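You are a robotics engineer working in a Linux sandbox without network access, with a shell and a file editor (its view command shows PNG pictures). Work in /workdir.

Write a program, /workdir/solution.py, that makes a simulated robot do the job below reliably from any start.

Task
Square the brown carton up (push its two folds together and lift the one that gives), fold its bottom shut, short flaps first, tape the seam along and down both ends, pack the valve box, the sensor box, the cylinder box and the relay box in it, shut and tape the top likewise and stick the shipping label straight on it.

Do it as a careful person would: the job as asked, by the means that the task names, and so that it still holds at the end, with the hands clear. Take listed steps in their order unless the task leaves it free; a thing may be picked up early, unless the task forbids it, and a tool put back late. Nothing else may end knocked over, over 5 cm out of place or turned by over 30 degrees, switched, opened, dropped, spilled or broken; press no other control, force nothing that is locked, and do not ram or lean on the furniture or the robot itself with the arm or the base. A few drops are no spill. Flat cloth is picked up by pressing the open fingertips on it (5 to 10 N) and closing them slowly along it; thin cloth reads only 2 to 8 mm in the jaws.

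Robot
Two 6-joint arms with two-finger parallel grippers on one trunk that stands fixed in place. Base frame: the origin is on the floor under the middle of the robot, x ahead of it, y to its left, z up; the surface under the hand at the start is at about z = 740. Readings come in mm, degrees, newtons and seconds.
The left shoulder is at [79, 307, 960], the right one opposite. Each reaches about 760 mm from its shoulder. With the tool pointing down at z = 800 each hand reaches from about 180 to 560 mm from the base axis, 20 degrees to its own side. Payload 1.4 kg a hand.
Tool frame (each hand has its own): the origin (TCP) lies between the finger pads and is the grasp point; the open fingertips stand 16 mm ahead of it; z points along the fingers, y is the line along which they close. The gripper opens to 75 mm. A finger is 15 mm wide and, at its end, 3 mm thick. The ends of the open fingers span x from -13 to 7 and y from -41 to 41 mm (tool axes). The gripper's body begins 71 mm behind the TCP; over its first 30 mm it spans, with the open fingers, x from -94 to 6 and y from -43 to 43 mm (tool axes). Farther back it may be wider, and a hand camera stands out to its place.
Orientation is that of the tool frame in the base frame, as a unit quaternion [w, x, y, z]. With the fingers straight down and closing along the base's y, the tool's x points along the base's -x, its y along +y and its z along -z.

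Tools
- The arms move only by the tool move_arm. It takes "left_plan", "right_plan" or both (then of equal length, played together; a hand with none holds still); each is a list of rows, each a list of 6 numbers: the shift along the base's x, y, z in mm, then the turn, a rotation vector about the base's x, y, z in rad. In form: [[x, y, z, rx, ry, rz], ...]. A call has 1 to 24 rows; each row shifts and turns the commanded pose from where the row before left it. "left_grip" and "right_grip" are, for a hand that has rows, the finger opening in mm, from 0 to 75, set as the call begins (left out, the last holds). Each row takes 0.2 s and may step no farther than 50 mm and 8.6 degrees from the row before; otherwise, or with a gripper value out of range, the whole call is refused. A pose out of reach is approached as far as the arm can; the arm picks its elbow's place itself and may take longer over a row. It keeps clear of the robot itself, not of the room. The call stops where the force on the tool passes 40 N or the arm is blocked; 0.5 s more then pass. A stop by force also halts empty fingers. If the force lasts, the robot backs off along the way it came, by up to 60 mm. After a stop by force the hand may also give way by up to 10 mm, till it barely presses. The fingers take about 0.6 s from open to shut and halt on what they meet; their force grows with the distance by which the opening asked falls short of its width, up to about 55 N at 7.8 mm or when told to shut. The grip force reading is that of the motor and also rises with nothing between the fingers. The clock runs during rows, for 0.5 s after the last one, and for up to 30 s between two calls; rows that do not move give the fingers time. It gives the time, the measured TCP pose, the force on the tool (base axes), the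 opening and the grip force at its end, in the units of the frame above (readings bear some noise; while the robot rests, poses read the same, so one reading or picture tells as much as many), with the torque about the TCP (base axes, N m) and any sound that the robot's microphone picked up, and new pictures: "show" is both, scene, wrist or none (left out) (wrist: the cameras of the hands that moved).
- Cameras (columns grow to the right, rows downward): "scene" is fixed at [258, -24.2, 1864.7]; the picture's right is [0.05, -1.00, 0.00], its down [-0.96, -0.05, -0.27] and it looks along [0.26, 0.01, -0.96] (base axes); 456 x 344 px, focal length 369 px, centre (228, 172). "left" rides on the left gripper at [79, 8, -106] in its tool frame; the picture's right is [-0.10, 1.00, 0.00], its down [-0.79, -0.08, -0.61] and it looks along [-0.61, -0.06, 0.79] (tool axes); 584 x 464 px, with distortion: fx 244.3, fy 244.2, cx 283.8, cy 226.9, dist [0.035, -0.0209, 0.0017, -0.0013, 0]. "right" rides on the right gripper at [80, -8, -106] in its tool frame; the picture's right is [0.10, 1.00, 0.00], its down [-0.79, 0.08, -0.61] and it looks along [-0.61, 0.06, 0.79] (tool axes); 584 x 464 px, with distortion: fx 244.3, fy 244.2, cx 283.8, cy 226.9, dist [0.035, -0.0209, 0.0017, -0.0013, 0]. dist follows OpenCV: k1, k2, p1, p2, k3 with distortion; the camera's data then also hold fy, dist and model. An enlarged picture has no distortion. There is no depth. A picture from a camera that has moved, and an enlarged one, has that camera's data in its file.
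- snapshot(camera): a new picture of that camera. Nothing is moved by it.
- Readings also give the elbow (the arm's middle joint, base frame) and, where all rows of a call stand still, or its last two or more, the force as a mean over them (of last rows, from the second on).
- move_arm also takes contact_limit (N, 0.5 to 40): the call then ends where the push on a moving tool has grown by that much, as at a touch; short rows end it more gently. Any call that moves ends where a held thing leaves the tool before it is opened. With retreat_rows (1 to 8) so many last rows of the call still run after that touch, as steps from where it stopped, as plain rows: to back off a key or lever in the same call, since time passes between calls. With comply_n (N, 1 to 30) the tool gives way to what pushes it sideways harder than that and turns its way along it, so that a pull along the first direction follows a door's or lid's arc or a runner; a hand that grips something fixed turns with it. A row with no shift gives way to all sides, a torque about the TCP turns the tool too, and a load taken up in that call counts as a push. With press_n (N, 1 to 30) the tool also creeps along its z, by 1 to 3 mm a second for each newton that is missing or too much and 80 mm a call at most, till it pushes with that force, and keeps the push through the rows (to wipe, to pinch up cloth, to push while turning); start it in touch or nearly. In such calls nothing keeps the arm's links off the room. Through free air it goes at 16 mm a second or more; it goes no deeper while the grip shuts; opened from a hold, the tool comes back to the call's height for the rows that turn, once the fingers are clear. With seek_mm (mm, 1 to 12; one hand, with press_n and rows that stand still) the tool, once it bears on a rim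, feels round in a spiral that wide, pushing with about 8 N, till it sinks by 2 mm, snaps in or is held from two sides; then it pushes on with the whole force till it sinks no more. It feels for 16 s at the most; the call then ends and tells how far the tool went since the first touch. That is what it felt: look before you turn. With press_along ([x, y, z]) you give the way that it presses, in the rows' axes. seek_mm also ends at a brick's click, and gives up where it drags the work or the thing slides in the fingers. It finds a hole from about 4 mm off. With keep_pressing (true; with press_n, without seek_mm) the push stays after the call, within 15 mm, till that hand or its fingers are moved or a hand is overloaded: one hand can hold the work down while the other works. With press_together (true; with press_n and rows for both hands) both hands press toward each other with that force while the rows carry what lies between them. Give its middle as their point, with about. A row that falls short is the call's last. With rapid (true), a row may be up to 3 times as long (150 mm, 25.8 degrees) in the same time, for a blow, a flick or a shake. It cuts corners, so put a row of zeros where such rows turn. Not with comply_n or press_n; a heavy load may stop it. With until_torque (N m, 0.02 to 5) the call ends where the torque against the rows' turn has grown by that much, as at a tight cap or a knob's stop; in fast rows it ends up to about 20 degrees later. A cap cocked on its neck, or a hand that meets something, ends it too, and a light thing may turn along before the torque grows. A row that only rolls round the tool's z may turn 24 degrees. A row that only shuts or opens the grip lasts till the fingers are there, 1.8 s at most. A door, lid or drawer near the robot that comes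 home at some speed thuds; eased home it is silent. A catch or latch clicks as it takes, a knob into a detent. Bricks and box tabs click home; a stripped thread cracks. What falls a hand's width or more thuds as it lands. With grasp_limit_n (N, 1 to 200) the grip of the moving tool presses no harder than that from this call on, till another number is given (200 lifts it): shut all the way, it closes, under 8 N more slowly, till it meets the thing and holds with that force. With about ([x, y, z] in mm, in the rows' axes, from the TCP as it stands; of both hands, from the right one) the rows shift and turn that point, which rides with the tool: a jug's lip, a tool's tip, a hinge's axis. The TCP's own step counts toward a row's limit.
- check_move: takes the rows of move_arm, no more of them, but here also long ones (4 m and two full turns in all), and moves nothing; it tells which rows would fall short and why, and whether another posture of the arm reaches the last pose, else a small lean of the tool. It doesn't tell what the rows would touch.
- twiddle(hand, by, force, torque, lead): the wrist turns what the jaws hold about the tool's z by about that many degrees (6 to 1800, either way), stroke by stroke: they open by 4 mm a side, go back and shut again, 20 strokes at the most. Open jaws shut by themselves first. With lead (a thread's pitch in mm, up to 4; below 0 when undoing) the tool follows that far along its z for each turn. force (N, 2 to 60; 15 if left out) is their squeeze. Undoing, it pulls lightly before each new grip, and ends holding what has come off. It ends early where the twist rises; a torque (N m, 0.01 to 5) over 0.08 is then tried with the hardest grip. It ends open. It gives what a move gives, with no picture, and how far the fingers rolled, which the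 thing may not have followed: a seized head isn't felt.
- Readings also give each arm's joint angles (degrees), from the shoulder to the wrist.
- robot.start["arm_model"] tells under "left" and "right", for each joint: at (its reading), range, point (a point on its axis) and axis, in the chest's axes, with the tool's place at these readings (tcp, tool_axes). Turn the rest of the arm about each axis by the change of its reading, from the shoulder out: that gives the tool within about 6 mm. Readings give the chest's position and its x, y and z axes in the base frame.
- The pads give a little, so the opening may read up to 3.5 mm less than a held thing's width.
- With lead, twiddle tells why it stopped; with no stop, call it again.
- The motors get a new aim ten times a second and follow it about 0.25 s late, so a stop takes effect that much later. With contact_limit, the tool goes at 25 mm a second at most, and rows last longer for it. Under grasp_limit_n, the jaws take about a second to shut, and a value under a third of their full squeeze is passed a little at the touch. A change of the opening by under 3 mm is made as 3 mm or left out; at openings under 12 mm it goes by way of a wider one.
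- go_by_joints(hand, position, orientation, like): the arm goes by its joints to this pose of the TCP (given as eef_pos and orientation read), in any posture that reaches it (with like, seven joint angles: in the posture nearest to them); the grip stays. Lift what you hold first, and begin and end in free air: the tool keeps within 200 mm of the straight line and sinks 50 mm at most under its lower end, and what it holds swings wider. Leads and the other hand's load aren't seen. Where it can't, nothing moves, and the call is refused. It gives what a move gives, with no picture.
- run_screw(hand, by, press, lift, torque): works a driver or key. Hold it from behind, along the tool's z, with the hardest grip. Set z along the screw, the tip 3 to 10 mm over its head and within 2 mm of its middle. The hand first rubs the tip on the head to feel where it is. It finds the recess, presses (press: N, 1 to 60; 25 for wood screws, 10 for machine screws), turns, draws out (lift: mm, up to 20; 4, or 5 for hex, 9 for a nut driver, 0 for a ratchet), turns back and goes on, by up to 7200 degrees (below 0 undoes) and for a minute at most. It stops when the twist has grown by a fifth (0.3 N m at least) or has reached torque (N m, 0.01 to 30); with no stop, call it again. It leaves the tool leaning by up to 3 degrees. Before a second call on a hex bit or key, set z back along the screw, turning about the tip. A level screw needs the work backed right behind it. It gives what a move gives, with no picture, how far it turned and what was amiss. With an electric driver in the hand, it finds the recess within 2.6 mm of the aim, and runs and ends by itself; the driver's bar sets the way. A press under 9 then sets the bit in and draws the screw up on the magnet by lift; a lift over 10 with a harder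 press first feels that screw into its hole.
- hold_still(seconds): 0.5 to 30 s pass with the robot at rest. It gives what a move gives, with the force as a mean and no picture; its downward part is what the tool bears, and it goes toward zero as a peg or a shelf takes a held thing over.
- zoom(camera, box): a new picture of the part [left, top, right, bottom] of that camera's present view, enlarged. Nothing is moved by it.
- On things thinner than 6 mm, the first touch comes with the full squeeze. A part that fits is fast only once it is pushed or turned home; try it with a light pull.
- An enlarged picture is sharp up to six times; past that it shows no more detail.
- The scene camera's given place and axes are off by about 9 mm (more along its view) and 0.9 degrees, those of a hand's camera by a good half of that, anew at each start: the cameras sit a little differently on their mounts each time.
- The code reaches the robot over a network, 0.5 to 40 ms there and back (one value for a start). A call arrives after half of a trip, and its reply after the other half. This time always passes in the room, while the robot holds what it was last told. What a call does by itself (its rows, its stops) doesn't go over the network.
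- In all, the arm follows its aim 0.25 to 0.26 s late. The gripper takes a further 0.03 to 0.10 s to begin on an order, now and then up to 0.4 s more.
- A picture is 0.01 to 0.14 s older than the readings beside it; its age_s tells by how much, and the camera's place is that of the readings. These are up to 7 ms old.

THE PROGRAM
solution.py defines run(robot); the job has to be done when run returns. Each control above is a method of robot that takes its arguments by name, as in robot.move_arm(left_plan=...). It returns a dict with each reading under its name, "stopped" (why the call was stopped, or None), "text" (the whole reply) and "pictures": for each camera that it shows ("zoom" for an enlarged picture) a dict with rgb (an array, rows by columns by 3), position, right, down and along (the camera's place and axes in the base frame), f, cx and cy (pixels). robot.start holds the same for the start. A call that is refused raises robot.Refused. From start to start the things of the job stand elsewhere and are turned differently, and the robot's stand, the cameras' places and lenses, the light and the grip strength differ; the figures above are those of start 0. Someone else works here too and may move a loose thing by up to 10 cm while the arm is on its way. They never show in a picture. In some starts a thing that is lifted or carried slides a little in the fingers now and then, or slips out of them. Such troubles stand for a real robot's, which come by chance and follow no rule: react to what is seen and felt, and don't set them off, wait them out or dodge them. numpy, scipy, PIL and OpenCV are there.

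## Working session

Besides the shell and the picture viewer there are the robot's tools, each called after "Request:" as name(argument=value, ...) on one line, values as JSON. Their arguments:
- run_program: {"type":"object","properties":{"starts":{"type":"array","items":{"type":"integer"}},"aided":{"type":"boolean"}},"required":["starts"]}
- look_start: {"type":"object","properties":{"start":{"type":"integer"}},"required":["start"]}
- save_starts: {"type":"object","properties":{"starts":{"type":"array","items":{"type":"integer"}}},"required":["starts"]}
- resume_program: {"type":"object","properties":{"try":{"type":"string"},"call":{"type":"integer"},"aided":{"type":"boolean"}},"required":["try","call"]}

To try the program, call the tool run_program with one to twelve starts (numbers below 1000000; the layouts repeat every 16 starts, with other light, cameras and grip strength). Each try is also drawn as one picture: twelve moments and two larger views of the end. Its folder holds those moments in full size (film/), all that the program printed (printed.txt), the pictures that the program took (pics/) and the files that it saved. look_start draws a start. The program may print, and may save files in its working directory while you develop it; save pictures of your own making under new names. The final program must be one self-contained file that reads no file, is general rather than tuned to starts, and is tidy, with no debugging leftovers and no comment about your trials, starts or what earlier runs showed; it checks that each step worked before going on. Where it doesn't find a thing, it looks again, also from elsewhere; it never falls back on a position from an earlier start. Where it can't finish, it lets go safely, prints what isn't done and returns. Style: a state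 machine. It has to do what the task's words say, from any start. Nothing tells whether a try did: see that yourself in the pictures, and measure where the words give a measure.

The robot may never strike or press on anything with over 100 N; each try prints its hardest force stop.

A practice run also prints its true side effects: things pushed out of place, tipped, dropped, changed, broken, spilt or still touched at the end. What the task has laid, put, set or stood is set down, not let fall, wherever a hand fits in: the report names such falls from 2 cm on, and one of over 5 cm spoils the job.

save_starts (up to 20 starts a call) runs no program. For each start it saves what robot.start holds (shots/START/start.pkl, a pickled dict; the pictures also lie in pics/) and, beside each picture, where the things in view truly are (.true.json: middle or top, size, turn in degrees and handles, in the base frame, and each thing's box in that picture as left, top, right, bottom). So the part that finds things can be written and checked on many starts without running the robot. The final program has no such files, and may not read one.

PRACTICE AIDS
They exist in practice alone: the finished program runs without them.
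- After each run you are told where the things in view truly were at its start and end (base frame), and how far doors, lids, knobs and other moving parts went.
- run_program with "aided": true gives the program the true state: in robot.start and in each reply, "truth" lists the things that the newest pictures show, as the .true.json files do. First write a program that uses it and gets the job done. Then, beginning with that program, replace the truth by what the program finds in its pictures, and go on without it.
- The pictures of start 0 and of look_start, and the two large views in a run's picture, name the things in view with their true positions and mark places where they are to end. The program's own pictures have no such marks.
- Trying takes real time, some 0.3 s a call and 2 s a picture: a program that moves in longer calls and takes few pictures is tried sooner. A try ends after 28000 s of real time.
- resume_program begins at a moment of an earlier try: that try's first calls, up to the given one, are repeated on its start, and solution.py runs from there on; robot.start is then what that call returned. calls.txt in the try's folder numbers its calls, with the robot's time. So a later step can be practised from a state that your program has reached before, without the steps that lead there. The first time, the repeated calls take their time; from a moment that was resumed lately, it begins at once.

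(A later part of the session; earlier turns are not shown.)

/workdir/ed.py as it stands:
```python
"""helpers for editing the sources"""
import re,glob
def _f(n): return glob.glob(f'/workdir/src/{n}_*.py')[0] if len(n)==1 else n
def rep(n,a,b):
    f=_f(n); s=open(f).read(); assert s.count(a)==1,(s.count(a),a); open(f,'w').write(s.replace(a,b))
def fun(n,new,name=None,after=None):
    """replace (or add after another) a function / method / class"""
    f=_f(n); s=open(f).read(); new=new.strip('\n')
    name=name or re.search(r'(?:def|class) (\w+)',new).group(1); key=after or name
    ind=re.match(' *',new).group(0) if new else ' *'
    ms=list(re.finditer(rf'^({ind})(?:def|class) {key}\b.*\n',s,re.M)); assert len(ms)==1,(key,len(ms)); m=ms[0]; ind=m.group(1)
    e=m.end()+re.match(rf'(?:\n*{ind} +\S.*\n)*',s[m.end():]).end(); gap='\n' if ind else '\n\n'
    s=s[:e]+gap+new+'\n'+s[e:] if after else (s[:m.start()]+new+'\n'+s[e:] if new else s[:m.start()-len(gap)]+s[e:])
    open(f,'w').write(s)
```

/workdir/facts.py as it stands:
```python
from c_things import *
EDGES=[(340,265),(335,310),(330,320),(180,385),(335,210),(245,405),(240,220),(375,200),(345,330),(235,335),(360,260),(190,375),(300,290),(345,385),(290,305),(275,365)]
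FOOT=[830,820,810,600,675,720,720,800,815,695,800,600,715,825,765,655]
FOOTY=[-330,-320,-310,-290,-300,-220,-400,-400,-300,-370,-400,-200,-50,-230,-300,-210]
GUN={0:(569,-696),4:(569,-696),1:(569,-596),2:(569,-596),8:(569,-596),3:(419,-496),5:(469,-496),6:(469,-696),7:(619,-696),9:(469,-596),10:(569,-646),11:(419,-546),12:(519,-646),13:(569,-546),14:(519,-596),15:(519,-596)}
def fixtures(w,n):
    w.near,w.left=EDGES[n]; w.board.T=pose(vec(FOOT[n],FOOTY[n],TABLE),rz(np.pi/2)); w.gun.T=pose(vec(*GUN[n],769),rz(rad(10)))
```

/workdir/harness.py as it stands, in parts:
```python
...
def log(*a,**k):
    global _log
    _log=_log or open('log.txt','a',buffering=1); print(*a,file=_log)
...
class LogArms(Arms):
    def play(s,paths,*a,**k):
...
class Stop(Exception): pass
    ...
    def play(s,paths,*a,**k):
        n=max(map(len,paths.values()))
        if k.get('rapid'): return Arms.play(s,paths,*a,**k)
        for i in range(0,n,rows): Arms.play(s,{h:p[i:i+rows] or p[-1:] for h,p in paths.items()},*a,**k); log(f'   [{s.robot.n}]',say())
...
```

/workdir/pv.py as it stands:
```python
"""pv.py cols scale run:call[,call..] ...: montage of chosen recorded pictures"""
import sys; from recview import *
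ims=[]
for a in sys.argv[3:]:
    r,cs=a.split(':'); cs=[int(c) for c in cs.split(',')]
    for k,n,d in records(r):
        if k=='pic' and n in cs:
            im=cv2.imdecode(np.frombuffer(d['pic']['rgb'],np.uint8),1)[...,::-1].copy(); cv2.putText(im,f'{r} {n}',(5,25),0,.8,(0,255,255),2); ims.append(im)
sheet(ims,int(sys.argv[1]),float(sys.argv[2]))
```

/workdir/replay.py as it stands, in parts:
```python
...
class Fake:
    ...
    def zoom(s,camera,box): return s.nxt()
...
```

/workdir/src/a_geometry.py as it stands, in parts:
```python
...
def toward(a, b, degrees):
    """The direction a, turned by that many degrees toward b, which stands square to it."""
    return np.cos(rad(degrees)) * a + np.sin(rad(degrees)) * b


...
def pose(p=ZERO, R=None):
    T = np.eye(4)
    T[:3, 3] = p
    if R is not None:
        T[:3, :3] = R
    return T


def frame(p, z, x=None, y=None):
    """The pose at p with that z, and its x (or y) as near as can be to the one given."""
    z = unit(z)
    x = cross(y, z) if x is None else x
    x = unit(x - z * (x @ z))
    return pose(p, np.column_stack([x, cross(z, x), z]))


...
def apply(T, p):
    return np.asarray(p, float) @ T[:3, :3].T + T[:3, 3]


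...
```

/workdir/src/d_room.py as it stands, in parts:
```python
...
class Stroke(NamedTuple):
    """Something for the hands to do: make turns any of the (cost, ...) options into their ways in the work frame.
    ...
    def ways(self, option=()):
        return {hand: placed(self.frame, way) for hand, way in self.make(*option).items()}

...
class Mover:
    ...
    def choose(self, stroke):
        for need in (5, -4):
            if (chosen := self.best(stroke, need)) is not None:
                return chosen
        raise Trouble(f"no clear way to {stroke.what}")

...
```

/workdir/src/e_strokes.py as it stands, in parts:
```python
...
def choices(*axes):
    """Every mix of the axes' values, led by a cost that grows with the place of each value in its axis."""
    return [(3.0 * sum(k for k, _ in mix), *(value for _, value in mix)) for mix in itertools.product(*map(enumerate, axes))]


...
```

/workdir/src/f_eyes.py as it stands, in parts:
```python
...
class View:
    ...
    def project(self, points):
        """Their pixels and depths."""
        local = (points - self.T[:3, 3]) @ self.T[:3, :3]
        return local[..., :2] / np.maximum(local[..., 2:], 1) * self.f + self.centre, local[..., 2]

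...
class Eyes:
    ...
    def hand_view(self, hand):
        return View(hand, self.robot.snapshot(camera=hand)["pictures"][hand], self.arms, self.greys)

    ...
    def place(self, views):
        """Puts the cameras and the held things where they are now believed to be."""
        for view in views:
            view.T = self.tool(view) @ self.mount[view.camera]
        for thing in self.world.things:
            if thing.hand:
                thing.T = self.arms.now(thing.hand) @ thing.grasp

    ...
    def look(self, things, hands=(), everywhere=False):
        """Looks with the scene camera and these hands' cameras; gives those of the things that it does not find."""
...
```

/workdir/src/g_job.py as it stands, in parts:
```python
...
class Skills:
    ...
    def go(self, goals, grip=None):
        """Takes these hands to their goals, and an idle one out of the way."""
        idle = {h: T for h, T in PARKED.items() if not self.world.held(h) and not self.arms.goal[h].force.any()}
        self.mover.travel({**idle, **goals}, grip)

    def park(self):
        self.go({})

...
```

View /workdir/v/a.png

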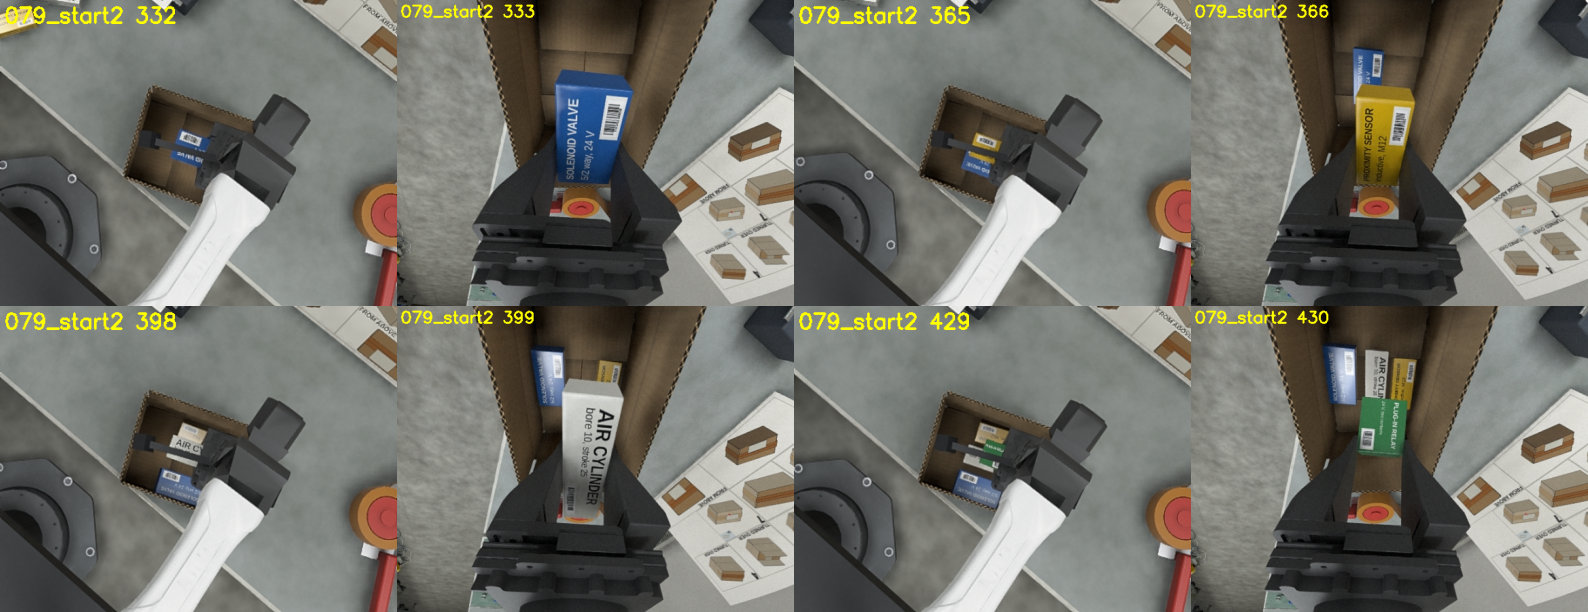

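```bash
cd /workdir && W=200 ./ctx 079_start3 28 0 1 | sed 's/ sq8.//; s/ fb[89][0-9] bb[89][0-9]//g; s/err.*//'; echo;  W=220 ./ctx 079_start9 24 0 2 | sed 's/ sq8.//; s/ fb[89][0-9] bb[89][0-9]//g; s/ lb[0-9]* rb[0-9]*//'
```

```text
 [349] grip t535 R lag[0 -2 -4] F[0 0 -3] g59.8 | (435,-227,792) y108 roll0 lb90 rb92 lt137 rt56
 [350] crease t536 R lag[0 0 2] F[0 0 1] g59.6 | (435,-227,792) y108 roll0 lb90 rb92 lt99 rt56
== [350] crease t536 wall439 pics86
 [351] approach t538 R lag[1 -3 1] F[0 -1 2] g0.0 | (435,-227,792) y108 roll0 lb98 rb92 lt99 rt56
 [354] look r cpu0.2 carton (430,-226,793) y108 roll0 lb98 rb92 lt94 rt58 
 [355] nudge t542 R lag[5 -8 3] F[0 -2 0] g0.0 | (437,-231,792) y108 roll0 lb90 rb90 lt99 rt104
 [356] nudge t544 R lag[0 5 2] F[0 1 -5] g0.0 | (437,-231,792) y108 roll0 lb90 rb90 lt99 rt97
 [357] nudge t546 R lag[0 1 3] F[0 0 2] g0.0 | (437,-231,792) y108 roll0 lb90 rb92 lt99 rt57
 [358] park t549 R lag[2 -2 1] F[0 0 -1] g0.0 | (437,-231,792) y108 roll0 lb98 rb92 lt94 rt58
 [359] look cpu0.1 carton (433,-230,792) y108 roll0 lb98 rb92 lt94 rt58 
 packed valve box True [5 53 -78] true [3 48 -81] y0 tilt3
 packed sensor box False [6 -51 -82] true [3 -54 -84] y0 tilt0
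 packed cylinder box False [-2 -4 -80] true [-7 -8 -82] y-1 tilt0
 packed relay box True [6 -43 -51] true [2 -47 -53] y0 tilt0
 search sensor box 0.01 None
 [360] look cpu0.2 sensor box ? MISSING 0/0;
 search cylinder box 0.45 (762,-544,756) y150
 [361] look cpu0.5 cylinder box (761,-545,756) y152 
== [361] crease t549 wall450 pics91
 [362] approach t552 R lag[1 -3 2] F[0 0 0] g0.0 | (437,-231,792) y108 roll0 lb98 rb90 lt99 rt57
 [363] approach t554 R lag[2 -4 4] F[0 0 1] g66.0 
 refuted cylinder box 0/46
 search cylinder box 0.31 None
 [366] look r cpu0.5 carton (433,-230,792) y108 roll0 lb98 rb92 lt94 rt57 
 [367] crease t558 R lag[3 -5 -6] F[0 -1 -4] g66.1 | (437,-231,792) y108 roll0 lb98 rb90 lt94 rt126
 [368] grip t559 R lag[3 -4 -5] F[0 -1 -3] g27.4 | (439,-232,792) y107 roll0 lb98 rb90 lt94 rt142
 [369] grip t560 R lag[3 -4 -5] F[0 -1 -3] g60.4 | (439,-232,792) y107 roll0 lb98 rb90 lt94 rt128
 [370] crease t562 R lag[0 -4 2] F[0 -1 0] g60.4 | (439,-232,792) y107 roll0 lb98 rb90 lt98 rt76
!! crease: the right flap was not pinched flat

 [496] tape t683 L lag[7 -10 5] F[2 -2 -18] g32.2 | (442,-159,792) y120 roll0 lt100 rt100 ft91 bt91
 [498] tape t693 R lag[2 1 2] F[2 1 0] g21.9 roller goal[-151 0 -58] true[-147 7 -59] | (442,-160,792) y121 roll0 lt100 rt100 ft91 bt91
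 [502] look lr cpu0.4 carton (446,-154,792) y121 roll0 lt93 rt93 ft91 bt91 err [3.8 5.1 0.1] [0 0.1 0.2] 348/385; tape gun (548,-342,920) y117 err [6.4 3.4 -1.2] [-0.1 0.5 0] 142/179;
 [503] tape t695 R lag[3 1 1] F[1 1 -1] g21.9 roller goal[-151 0 -58] true[-147 4 -58] | (442,-159,792) y120 roll0 lt100 rt100 ft91 bt91
 [504] !move_arm: heard: rip, snap, rip, rip
 [505] !move_arm: heard: rip, rip
 [505] tape t703 R lag[0 10 2] F[1 1 -9] g21.9 roller goal[-14 0 13] true[-23 4 11] 
 [506] tape t705 L lag[-1 -1 2] F[0 0 0] g29.2 | (442,-159,792) y120 roll0 lt100 rt100 ft90 bt91
 [507] tape t707 L lag[0 0 0] F[0 0 0] g29.2 
 [508] !move_arm: heard: rip
 [508] tape t711 R lag[3 -1 3] F[1 0 -7] g21.9 roller goal[0 0 13] true[1 1 11] 
 [511] look r cpu0.3 carton (446,-155,793) y121 roll0 lt93 rt92 ft90 bt88 err [4.4 4.4 0.3] [-0.1 0.2 0.3] 165/184; tape gun (404,-83,978) y-60 err [6.6 3.1 -0.6] [0.1 0.3 -0.4] 155/171;
 [512] !move_arm: heard: rip, rip
 [512] tape t715 R lag[3 8 2] F[1 0 -7] g21.9 roller goal[92 0 13] true[87 8 12] 
 [513] approach t717 L lag[-5 1 -3] F[0 -1 0] g29.2 | (442,-159,792) y120 roll0 lt100 rt100 ft90 bt90
 [516] look l cpu0.2 carton (449,-160,793) y121 roll0 lt93 rt93 ft81 bt81 err [7.8 -0.4 0.5] [-0.4 0.1 0.4] 327/353; tape gun (354,-8,975) y-59 err [5.5 4 -2.6] [2.8 1.2 0.8] 110/152;
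 [517] tape t721 L lag[-4 -1 -6] F[1 -2 -17] g28.3 | (442,-160,792) y121 roll0 lt100 rt100 ft90 bt90
 [518] !move_arm: heard: rip
 [518] tape t725 R lag[4 80 -68] F[3 -2 -8] g21.9 roller goal[126 0 -66] true[52 46 13] 
 [519] !move_arm: heard: snap, rip
 [519] tape t728 R lag[-5 4 -9] F[2 0 -4] g21.9 roller goal[171 0 -50] true[152 0 -35] | (442,-160,792) y121 roll0 lt100 rt100 ft90 bt91
 [520] tape t730 L lag[-2 -1 2] F[0 -1 0] g29.2 | (442,-160,792) y120 roll0 lt100 rt100 ft90 bt91
 [521] tape t733 L lag[-1 0 1] F[0 0 -1] g29.2 
 [522] tape t734 R lag[1 -2 0] F[0 0 1] g21.9 roller goal[196 0 45] true[187 3 49] | (442,-159,792) y120 roll0 lt100 rt100 ft90 bt91
!! tape: the tape did not go down the second end
```

```bash
cd /workdir && ./lg 079_start9 | grep "==" | tail -12 | tr '\n' ' '; echo; for r in 1 2 3 9; do ./lg 079_start$r | grep "goal\[92\|goal\[126\|goal\[171\|snap" | sed 's/|.*//' | cut -c1-120; done;  W=220 ./ctx 079_start9 0 34 2 | sed 's/ sq8.//; s/ fb[89][0-9] bb[89][0-9]//g; s/ lb[0-9]* rb[0-9]*//; s/err.*//' | grep -v park | cut -c1-150
```

```text
== [439] crease t612 wall502 pics111 == [449] fold_long_flaps t628 wall516 pics113 == [481] fetch_gun t664 wall547 pics117 == [489] tape t674 wall554 pics119 == [553] tape t772 wall666 pics141 == [553] fetch_gun t772 wall666 pics141 == [561] tape t782 wall673 pics143 == [598] tape t820 wall711 pics158 == [598] fetch_gun t820 wall711 pics158 == [606] tape t830 wall719 pics160 == [644] tape t870 wall759 pics175 == [644] end t870 wall759 pics175 
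 [220] tape t291 R lag[0 3 2] F[-1 1 -5] g21.8 roller goal[92 0 12] true[87 -2 12] 
 [226] tape t301 R lag[0 4 -3] F[3 -2 2] g21.8 roller goal[126 0 -66] true[126 -5 -64] 
 [227] !move_arm: heard: snap
 [227] tape t304 R lag[0 0 -1] F[-1 0 2] g21.8 roller goal[171 0 -50] true[173 -3 -52] 
 [503] !move_arm: heard: rip, snap, rip, rip
 [511] tape t699 R lag[-1 0 2] F[-1 1 -5] g21.8 roller goal[92 0 13] true[89 -6 12] 
 [517] !move_arm: heard: rip, rip, snap, rip
 [517] tape t709 R lag[1 6 -2] F[3 -3 1] g21.8 roller goal[126 0 -66] true[127 -2 -69] 
 [518] tape t712 R lag[0 -1 -1] F[0 0 0] g21.8 roller goal[171 0 -50] true[172 -5 -53] 
 [521] !move_arm: heard: snap
 [214] tape t282 R lag[1 6 1] F[0 0 -7] g21.8 roller goal[92 0 12] true[86 2 12] 
 [220] tape t292 R lag[1 4 -1] F[4 -3 -1] g21.8 roller goal[126 0 -66] true[125 -4 -64] 
 [221] !move_arm: heard: snap
 [221] tape t295 R lag[1 -1 -1] F[2 0 -2] g21.8 roller goal[171 0 -50] true[176 -9 -51] 
 [163] tape t250 R lag[-1 4 1] F[0 0 -8] g21.8 roller goal[92 0 13] true[88 0 12] 
 [169] tape t260 R lag[1 7 1] F[4 -3 0] g21.8 roller goal[126 0 -66] true[127 -2 -69] 
 [170] !move_arm: heard: snap
 [170] tape t263 R lag[2 -2 3] F[0 0 0] g21.8 roller goal[171 0 -50] true[181 -8 -57] 
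 [234] tape t318 R lag[2 6 1] F[1 1 -7] g21.9 roller goal[92 0 12] true[88 2 12] 
 [240] tape t328 R lag[1 8 0] F[4 -3 0] g21.9 roller goal[126 0 -66] true[126 0 -69] 
 [241] !move_arm: heard: snap
 [241] tape t332 R lag[2 -2 1] F[0 0 0] g21.9 roller goal[171 0 -50] true[176 -2 -53] 
 [504] !move_arm: heard: rip, snap, rip, rip
 [512] tape t715 R lag[3 8 2] F[1 0 -7] g21.9 roller goal[92 0 13] true[87 8 12] 
 [518] tape t725 R lag[4 80 -68] F[3 -2 -8] g21.9 roller goal[126 0 -66] true[52 46 13] 
 [519] !move_arm: heard: snap, rip
 [519] tape t728 R lag[-5 4 -9] F[2 0 -4] g21.9 roller goal[171 0 -50] true[152 0 -35] 
 [532] !move_arm: heard: snap
!! tape: the tape did not go down the second end
 [523] back_off t735 L lag[0 0 0] F[0 0 0] g29.2 R lag[0 0 -1] F[1 1 0] g21.9 roller goal[198 0 45] true[187 5 51] 
 search carton 0.70 (444,-154,792) y121 roll0 lt93 rt93 ft81 bt81
 [527] look lr cpu0.8 carton (446,-156,792) y121 roll0 lt93 rt93 ft80 bt80 
 [531] look r cpu0.2 tape gun (320,55,1032) y-62 
 [532] !move_arm: heard: snap
 [534] set_down t752 R lag[3 1 -2] F[0 1 -1] g21.9 roller goal[-454 72 -31] true[-451 78 -34] | (442,-159,792) y120 roll0 lt93 rt100 ft79 bt79
 [535] set_down t754 R lag[2 2 -4] F[1 1 -7] g21.9 roller goal[-454 72 -78] true[-450 75 -76] 
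 [536] let_go t755 R lag[0 1 -3] F[0 0 -2] g41.9 
 [537] set_down t756 R lag[0 0 1] F[0 0 -1] g41.9 
 [539] look cpu0.1 tape gun (463,-596,769) y24 
 search carton 0.78 (444,-154,792) y121 roll0 lt92 rt92 ft78 bt79
 [541] look cpu0.5 carton (446,-156,792) y121 roll0 lt91 rt92 ft76 bt78 
 [542] approach t764 L lag[-2 -3 2] F[-6 4 5] g29.2 R lag[-1 2 -4] F[1 1 0] g0.0 | (441,-159,792) y120 roll0 lt100 rt100 ft90 bt91
 [543] approach t764 L lag[-1 -3 3] F[-3 1 2] g50.1 
 refuted cylinder box 32/75
 search cylinder box 1.10 (804,-304,756) y-124
 [547] look lr cpu0.7 carton (446,-155,792) y121 roll0 lt91 rt92 ft85 bt85 
 [548] carry t768 L lag[-3 1 -3] F[-1 -2 3] g50.1 R lag[3 0 1] F[-3 6 0] g0.0 | (441,-159,792) y120 roll0 lt100 rt100 ft90 bt90
 [549] carry t771 L lag[-2 -4 3] F[-3 1 3] g50.1 R lag[0 1 -4] F[1 1 0] g0.0 | (441,-159,792) y123 roll0 lt99 rt100 ft90 bt90
 [553] look lr cpu0.3 carton (446,-155,792) y123 roll0 lt91 rt92 ft86 bt86 
== [553] tape t772 wall666 pics141
== [553] fetch_gun t772 wall666 pics141
 [554] approach t775 L lag[-3 0 -3] F[0 1 -3] g50.1 R lag[1 -1 -2] F[0 0 0] g0.0 | (441,-159,792) y123 roll0 lt91 rt100 ft86 bt86
 [555] approach t777 R lag[1 0 -4] F[0 0 0] g56.6 
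 [558] look r cpu0.2 tape gun (463,-597,769) y24 
 [559] take t779 R lag[1 0 -1] F[0 0 -1] g56.6 | (441,-159,792) y123 roll0 lt91 rt100 ft87 bt87
 [560] grip t780 R lag[2 -1 1] F[0 0 -1] g21.9 
 [561] take t782 R lag[-1 2 0] F[0 0 -1] g21.9 roller goal[-452 94 -31] true[-455 95 -49] 
== [561] tape t782 wall673 pics143
 [562] approach t784 L lag[-3 -2 0] F[0 -1 -1] g50.1 | (441,-159,792) y123 roll0 lt99 rt100 ft90 bt90
 [563] approach t785 L lag[-4 -1 -2] F[0 -1 -1] g60.3 
```

```bash
cd /workdir && python pv.py 3 .8 079_start9:510,511,515,516,526,527
```

```text
(no output)
```

View /workdir/v/a.png

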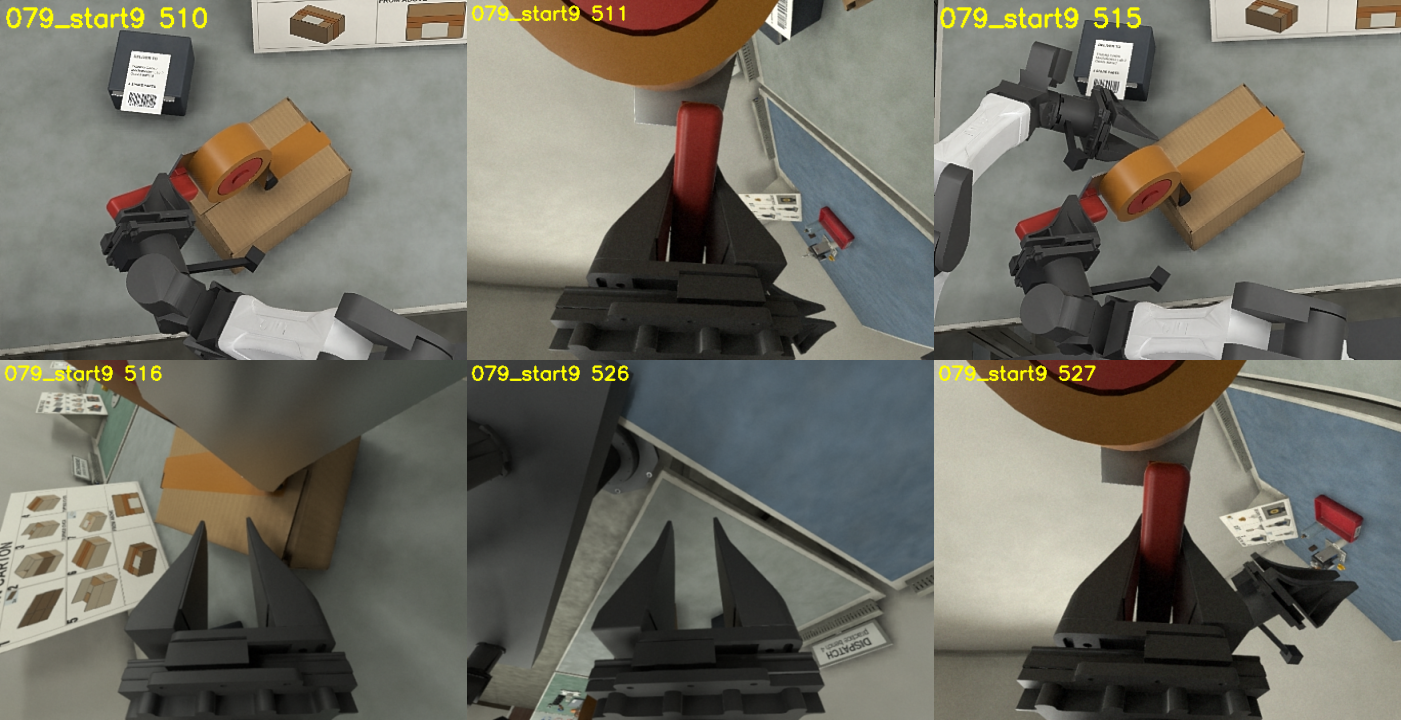

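```bash
cd /workdir && ./lg 079_start1 | grep "==" | tail -8 | tr '\n' ' '; cat >> harness.py <<'E'
def ends(job,name):
    """enlarged pictures of the carton's ends from the hands' cameras, and from above"""
    A=job.arms; R=A.robot; c=job.carton; ims=[]
    for h in SIDE:
        v=job.eyes.hand_view(h); job.eyes.place([v]); p,d=v.project(apply(c.lid(),vec(SIDE[h]*END,0,-50))); r=100*v.f[0]/d
        try: ims.append(R.zoom(camera=h,box=[int(x) for x in np.clip([p[0]-1.25*r,p[1]-r,p[0]+1.25*r,p[1]+r],0,[584,464]*2)])['pictures']['zoom']['rgb'])
        except Exception as e: log('zoom',h,p,e)
    p,d=job.eyes.overview.project(c.p); ims.append(R.zoom(camera='scene',box=[int(x) for x in (p[0]-80,p[1]-60,p[0]+80,p[1]+60)])['pictures']['zoom']['rgb'])
    cv2.imwrite(name+'.png',np.hstack([cv2.resize(i,(400,310),interpolation=cv2.INTER_AREA) for i in ims])[...,::-1])
E
N=$(./lg 079_start1 | grep "== .* check_label" | grep -o "[0-9]*" | head -1); echo $N
cat > solution.py <<E
import sys; sys.path.insert(0,'/workdir')
from harness import *
def run(robot):
    def first(j): j.park(); ends(j,'ends'); raise Stop
    play(robot,resume=('079_start1',$N),first=first)
E
```

```text
== [480] fetch_gun t650 wall526 pics118 == [488] tape t659 wall533 pics120 == [521] check_tape t718 wall605 pics129 == [529] return_gun t737 wall620 pics130 == [530] peel_label t737 wall621 pics131 == [537] stick_label t747 wall629 pics133 == [551] check_label t770 wall653 pics138 == [554] end t773 wall656 pics140 551
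```

Request:
resume_program(try="079_start1", call=551, aided=true)

```text
start 1: the program ran to its end; ended at 773 s after 6 calls; force stops 0; side effects: none; picture: runs/080_start1/film.png
truly, at the start (base frame, mm): brown carton middle [520.0, -205.0, 742.0], turned -90.0 degrees; valve box middle [457.0, 202.0, 758.0], turned -145.0 degrees; brown carton inside top [475.0, -205.0, 818.0], turned -90.0 degrees; sensor box middle [409.0, 15.0, 754.0], turned -85.0 degrees; cylinder box middle [610.0, 170.0, 756.0], turned 90.0 degrees; relay box middle [574.0, -47.0, 757.0], turned 66.0 degrees; shipping label middle [665.0, 10.0, 815.0], turned -90.0 degrees; brown carton front bottom flap middle [431.0, -205.0, 742.0], turned to 0.0 degrees (shut 90.0, open 0.0); brown carton back bottom flap middle [431.0, -355.0, 751.0], turned to 0.0 degrees (shut 90.0, open 0.0); brown carton left bottom flap middle [435.0, -170.0, 748.0], turned to 0.0 degrees (shut 90.0, open 0.0); brown carton back wall middle [520.0, -355.0, 751.0], turned to 178.0 degrees (shut 90.0, open 0.0); brown carton left wall middle [520.0, -170.0, 748.0], turned to 2.0 degrees (shut 90.0, open 0.0); brown carton front top flap middle [609.0, -205.0, 742.0], turned to 0.0 degrees (shut 90.0, open 0.0); brown carton left top flap middle [605.0, -170.0, 748.0], turned to 0.0 degrees (shut 90.0, open 0.0); brown carton back top flap middle [609.0, -355.0, 751.0], turned to 0.0 degrees (shut 90.0, open 0.0)
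truly, at the end (base frame, mm): brown carton middle [516.0, -100.0, 792.0], turned -58.0 degrees; shipping label middle [417.0, -167.0, 845.0], turned -150.0 degrees
truly, parts that move: brown carton front bottom flap turns from 90 (shut) to 0 (open) degrees: 0 at the start, -2.5 to 90.5 on the way, 90 at the end; brown carton back bottom flap turns from 90 (shut) to 0 (open) degrees: 0 at the start, -10.8 to 90.5 on the way, 90 at the end; brown carton left bottom flap turns from 90 (shut) to 0 (open) degrees: 0 at the start, 0 to 172 on the way, 89.7 at the end; brown carton back wall turns from 90 (shut) to 0 (open) degrees: 178 at the start, 47.1 to 178 on the way, 92.6 at the end; brown carton left wall turns from 90 (shut) to 0 (open) degrees: 2 at the start, 2 to 132.9 on the way, 87.4 at the end; brown carton front top flap turns from 90 (shut) to 0 (open) degrees: 0 at the start, -1.5 to 90.6 on the way, 90.5 at the end; brown carton left top flap turns from 90 (shut) to 0 (open) degrees: 0 at the start, 0 to 172 on the way, 99.9 at the end; brown carton back top flap turns from 90 (shut) to 0 (open) degrees: 0 at the start, -1.1 to 90.6 on the way, 90.4 at the end
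```

```bash
cd /workdir && cat runs/080_start1/log.txt | tail -3;  ./lg 079_start1 494 526 | sed 's/ sq8.//; s/ fb[89][0-9] bb[89][0-9]//g; s/ lb[0-9]* rb[0-9]*//; s/err.*//' | grep -v "^ .... tape t... L" | cut -c1-130
```

```text
   [552] park t773 L lag[ 0. -0. -2.] F[ 0.  0. -0.] g12.3 R lag[-2. -6. -0.] F[-1. -1. -4.] g0.0  | ?
== [557] end t773 wall5 pics5
 [494] tape t666 L lag[7 -9 14] F[1 -1 -5] g60.2 | (453,-144,792) y122 roll0 lt100 rt99 ft68 bt66
 [495] tape t668 L lag[9 -12 9] F[1 -2 -17] g30.2 | (453,-144,792) y122 roll0 lt100 rt99 ft91 bt91
 [497] tape t678 R lag[-2 -4 -1] F[-3 -2 2] g21.8 roller goal[-151 0 -58] true[-145 -9 -53] 
 [501] look lr cpu0.3 carton (450,-150,792) y122 roll0 lt89 rt92 ft90 bt91 
 [502] tape t680 R lag[0 -5 -1] F[-2 -2 4] g21.8 roller goal[-151 0 -58] true[-148 -5 -59] | (453,-144,792) y122 roll0 lt100 rt99 
 [503] !move_arm: heard: rip, snap, rip, rip
 [504] !move_arm: heard: rip, rip
 [504] tape t687 R lag[-3 5 0] F[-1 0 -5] g21.8 roller goal[-14 0 13] true[-26 -1 12] 
 [505] tape t690 L lag[0 0 2] F[0 0 0] g29.7 | (453,-144,792) y122 roll0 lt100 rt99 ft91 bt90
 [506] tape t692 L lag[1 0 0] F[0 0 -1] g29.7 
 [507] !move_arm: heard: rip
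 [507] tape t696 R lag[1 -4 4] F[0 0 -5] g21.8 roller goal[0 0 13] true[-1 -4 11] 
 [510] look r cpu0.2 carton (450,-149,792) y121 roll0 lt88 rt92 ft90 bt91 
 [511] !move_arm: heard: rip, rip
 [511] tape t699 R lag[-1 0 2] F[-1 1 -5] g21.8 roller goal[92 0 13] true[89 -6 12] 
 [512] approach t702 L lag[-1 0 -1] F[0 0 0] g29.7 
 refuted cylinder box 19/42
 search cylinder box 0.60 (816,-412,756) y138
 [515] look l cpu0.6 carton (450,-150,793) y121 roll0 lt88 rt91 ft87 bt88 
 [516] tape t705 L lag[-1 -1 1] F[0 0 -18] g28.6 | (453,-144,792) y122 roll0 lt100 rt99 ft91 bt90
 [517] !move_arm: heard: rip, rip, snap, rip
 [517] tape t709 R lag[1 6 -2] F[3 -3 1] g21.8 roller goal[126 0 -66] true[127 -2 -69] | (453,-144,793) y122 roll0 lt100 rt99 ft90
 [518] tape t712 R lag[0 -1 -1] F[0 0 0] g21.8 roller goal[171 0 -50] true[172 -5 -53] | (453,-144,792) y122 roll0 lt100 rt99 ft90
 [519] tape t714 L lag[2 -1 2] F[0 0 -1] g29.7 
 [520] tape t717 L lag[1 1 -1] F[0 0 -2] g29.7 
 [521] !move_arm: heard: snap
 [521] tape t718 R lag[-1 -4 -3] F[0 0 0] g21.8 roller goal[196 0 45] true[201 -6 42] 
== [521] check_tape t718 wall605 pics129
 [524] set_down t730 R lag[1 -7 -1] F[-1 0 2] g21.8 roller goal[-500 14 -31] true[-494 5 -46] | (453,-144,792) y122 roll0 lt88 rt9
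 [525] set_down t732 R lag[-5 1 -7] F[-2 0 -5] g21.8 roller goal[-500 14 -78] true[-504 4 -73] | (453,-145,792) y122 roll0 lt88 rt
 [526] let_go t733 R lag[-2 -2 -2] F[-2 0 1] g41.7 
```

View /workdir/runs/080_start1/ends.png

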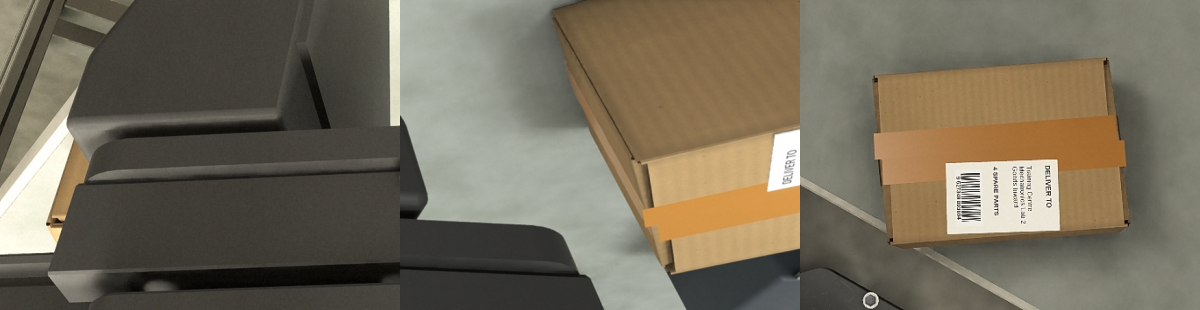

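```bash
cd /workdir && cat > /tmp/e.py <<'E'
from ed import *
fun('e','''
def viewing_end(carton, hand):
    """This hand points at the end wall on its side, for its camera to see."""
    def make(lean, turn):
        out = toward(SIDE[hand] * ALONG, NEAR, turn)
        return {hand: [frame(vec(SIDE[hand] * END, 0, -25), toward(-UP, -out, lean), x=out) @ pose(vec(13, 0, -115))]}
    return Stroke("look at an end", carton.lid(), choices((25, 15, 35), (0, 25, 40, 50)), make, {hand: 75})
''',after='steadying')
E
PYTHONPATH=. python /tmp/e.py
cat > solution.py <<E
import sys; sys.path.insert(0,'/workdir')
from harness import *
def run(robot):
    def first(j):
        g={}
        for h in SIDE:
            s=viewing_end(j.carton,h); o=j.mover.choose(s); log(o); g[h]=s.ways(o)[h][0].pose
        j.go(g,dict.fromkeys(SIDE,75)); j.eyes.look([j.carton],SIDE); ends(j,'ends'); raise Stop
    play(robot,resume=('079_start1',551),first=first)
E
```

```text
(no output)
```

Request:
resume_program(try="079_start1", call=551, aided=true)

```text
start 1: the program ran to its end; ended at 777 s after 11 calls; force stops 0; side effects: none; picture: runs/081_start1/film.png
truly, at the start (base frame, mm): brown carton middle [520.0, -205.0, 742.0], turned -90.0 degrees; valve box middle [457.0, 202.0, 758.0], turned -145.0 degrees; brown carton inside top [475.0, -205.0, 818.0], turned -90.0 degrees; sensor box middle [409.0, 15.0, 754.0], turned -85.0 degrees; cylinder box middle [610.0, 170.0, 756.0], turned 90.0 degrees; relay box middle [574.0, -47.0, 757.0], turned 66.0 degrees; shipping label middle [665.0, 10.0, 815.0], turned -90.0 degrees; brown carton front bottom flap middle [431.0, -205.0, 742.0], turned to 0.0 degrees (shut 90.0, open 0.0); brown carton back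 bottom flap middle [431.0, -355.0, 751.0], turned to 0.0 degrees (shut 90.0, open 0.0); brown carton left bottom flap middle [435.0, -170.0, 748.0], turned to 0.0 degrees (shut 90.0, open 0.0); brown carton back wall middle [520.0, -355.0, 751.0], turned to 178.0 degrees (shut 90.0, open 0.0); brown carton left wall middle [520.0, -170.0, 748.0], turned to 2.0 degrees (shut 90.0, open 0.0); brown carton front top flap middle [609.0, -205.0, 742.0], turned to 0.0 degrees (shut 90.0, open 0.0); brown carton left top flap middle [605.0, -170.0, 748.0], turned to 0.0 degrees (shut 90.0, open 0.0); brown carton back top flap middle [609.0, -355.0, 751.0], turned to 0.0 degrees (shut 90.0, open 0.0)
truly, at the end (base frame, mm): brown carton middle [516.0, -100.0, 792.0], turned -58.0 degrees; shipping label middle [417.0, -167.0, 845.0], turned -150.0 degrees; brown carton right top flap middle [491.0, -208.0, 833.0], turned to 98.9 degrees (shut 90.0, open 0.0); brown carton left top flap middle [415.0, -81.0, 833.0], turned to 99.9 degrees (shut 90.0, open 0.0); brown carton left wall middle [393.0, -50.0, 792.0], turned to 87.4 degrees (shut 90.0, open 0.0); brown carton right wall middle [513.0, -239.0, 792.0], turned to 87.4 degrees (shut 90.0, open 0.0); brown carton back top flap middle [422.0, -168.0, 843.0], turned to 90.4 degrees (shut 90.0, open 0.0); brown carton front top flap middle [484.0, -121.0, 843.0], turned to 90.5 degrees (shut 90.0, open 0.0); brown carton back wall middle [390.0, -188.0, 792.0], turned to 92.6 degrees (shut 90.0, open 0.0); red tape gun middle [570.0, -583.0, 769.0], turned 23.0 degrees; label feeder middle [696.0, 10.0, 777.0], turned -90.0 degrees; leaflet middle [904.0, -300.0, 873.0], turned -90.0 degrees
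truly, parts that move: brown carton front bottom flap turns from 90 (shut) to 0 (open) degrees: 0 at the start, 0 to 0 on the way, 0 at the end; brown carton back bottom flap turns from 90 (shut) to 0 (open) degrees: 0 at the start, 0 to 0 on the way, 0 at the end; brown carton left bottom flap turns from 90 (shut) to 0 (open) degrees: 0 at the start, 0 to 89.7 on the way, 89.7 at the end; brown carton back wall turns from 90 (shut) to 0 (open) degrees: 178 at the start, 92.6 to 178 on the way, 92.6 at the end; brown carton left wall turns from 90 (shut) to 0 (open) degrees: 2 at the start, 2 to 87.4 on the way, 87.4 at the end; brown carton front top flap turns from 90 (shut) to 0 (open) degrees: 0 at the start, 0 to 90.5 on the way, 90.5 at the end; brown carton left top flap turns from 90 (shut) to 0 (open) degrees: 0 at the start, 0 to 99.9 on the way, 99.9 at the end; brown carton back top flap turns from 90 (shut) to 0 (open) degrees: 0 at the start, 0 to 90.4 on the way, 90.4 at the end
```

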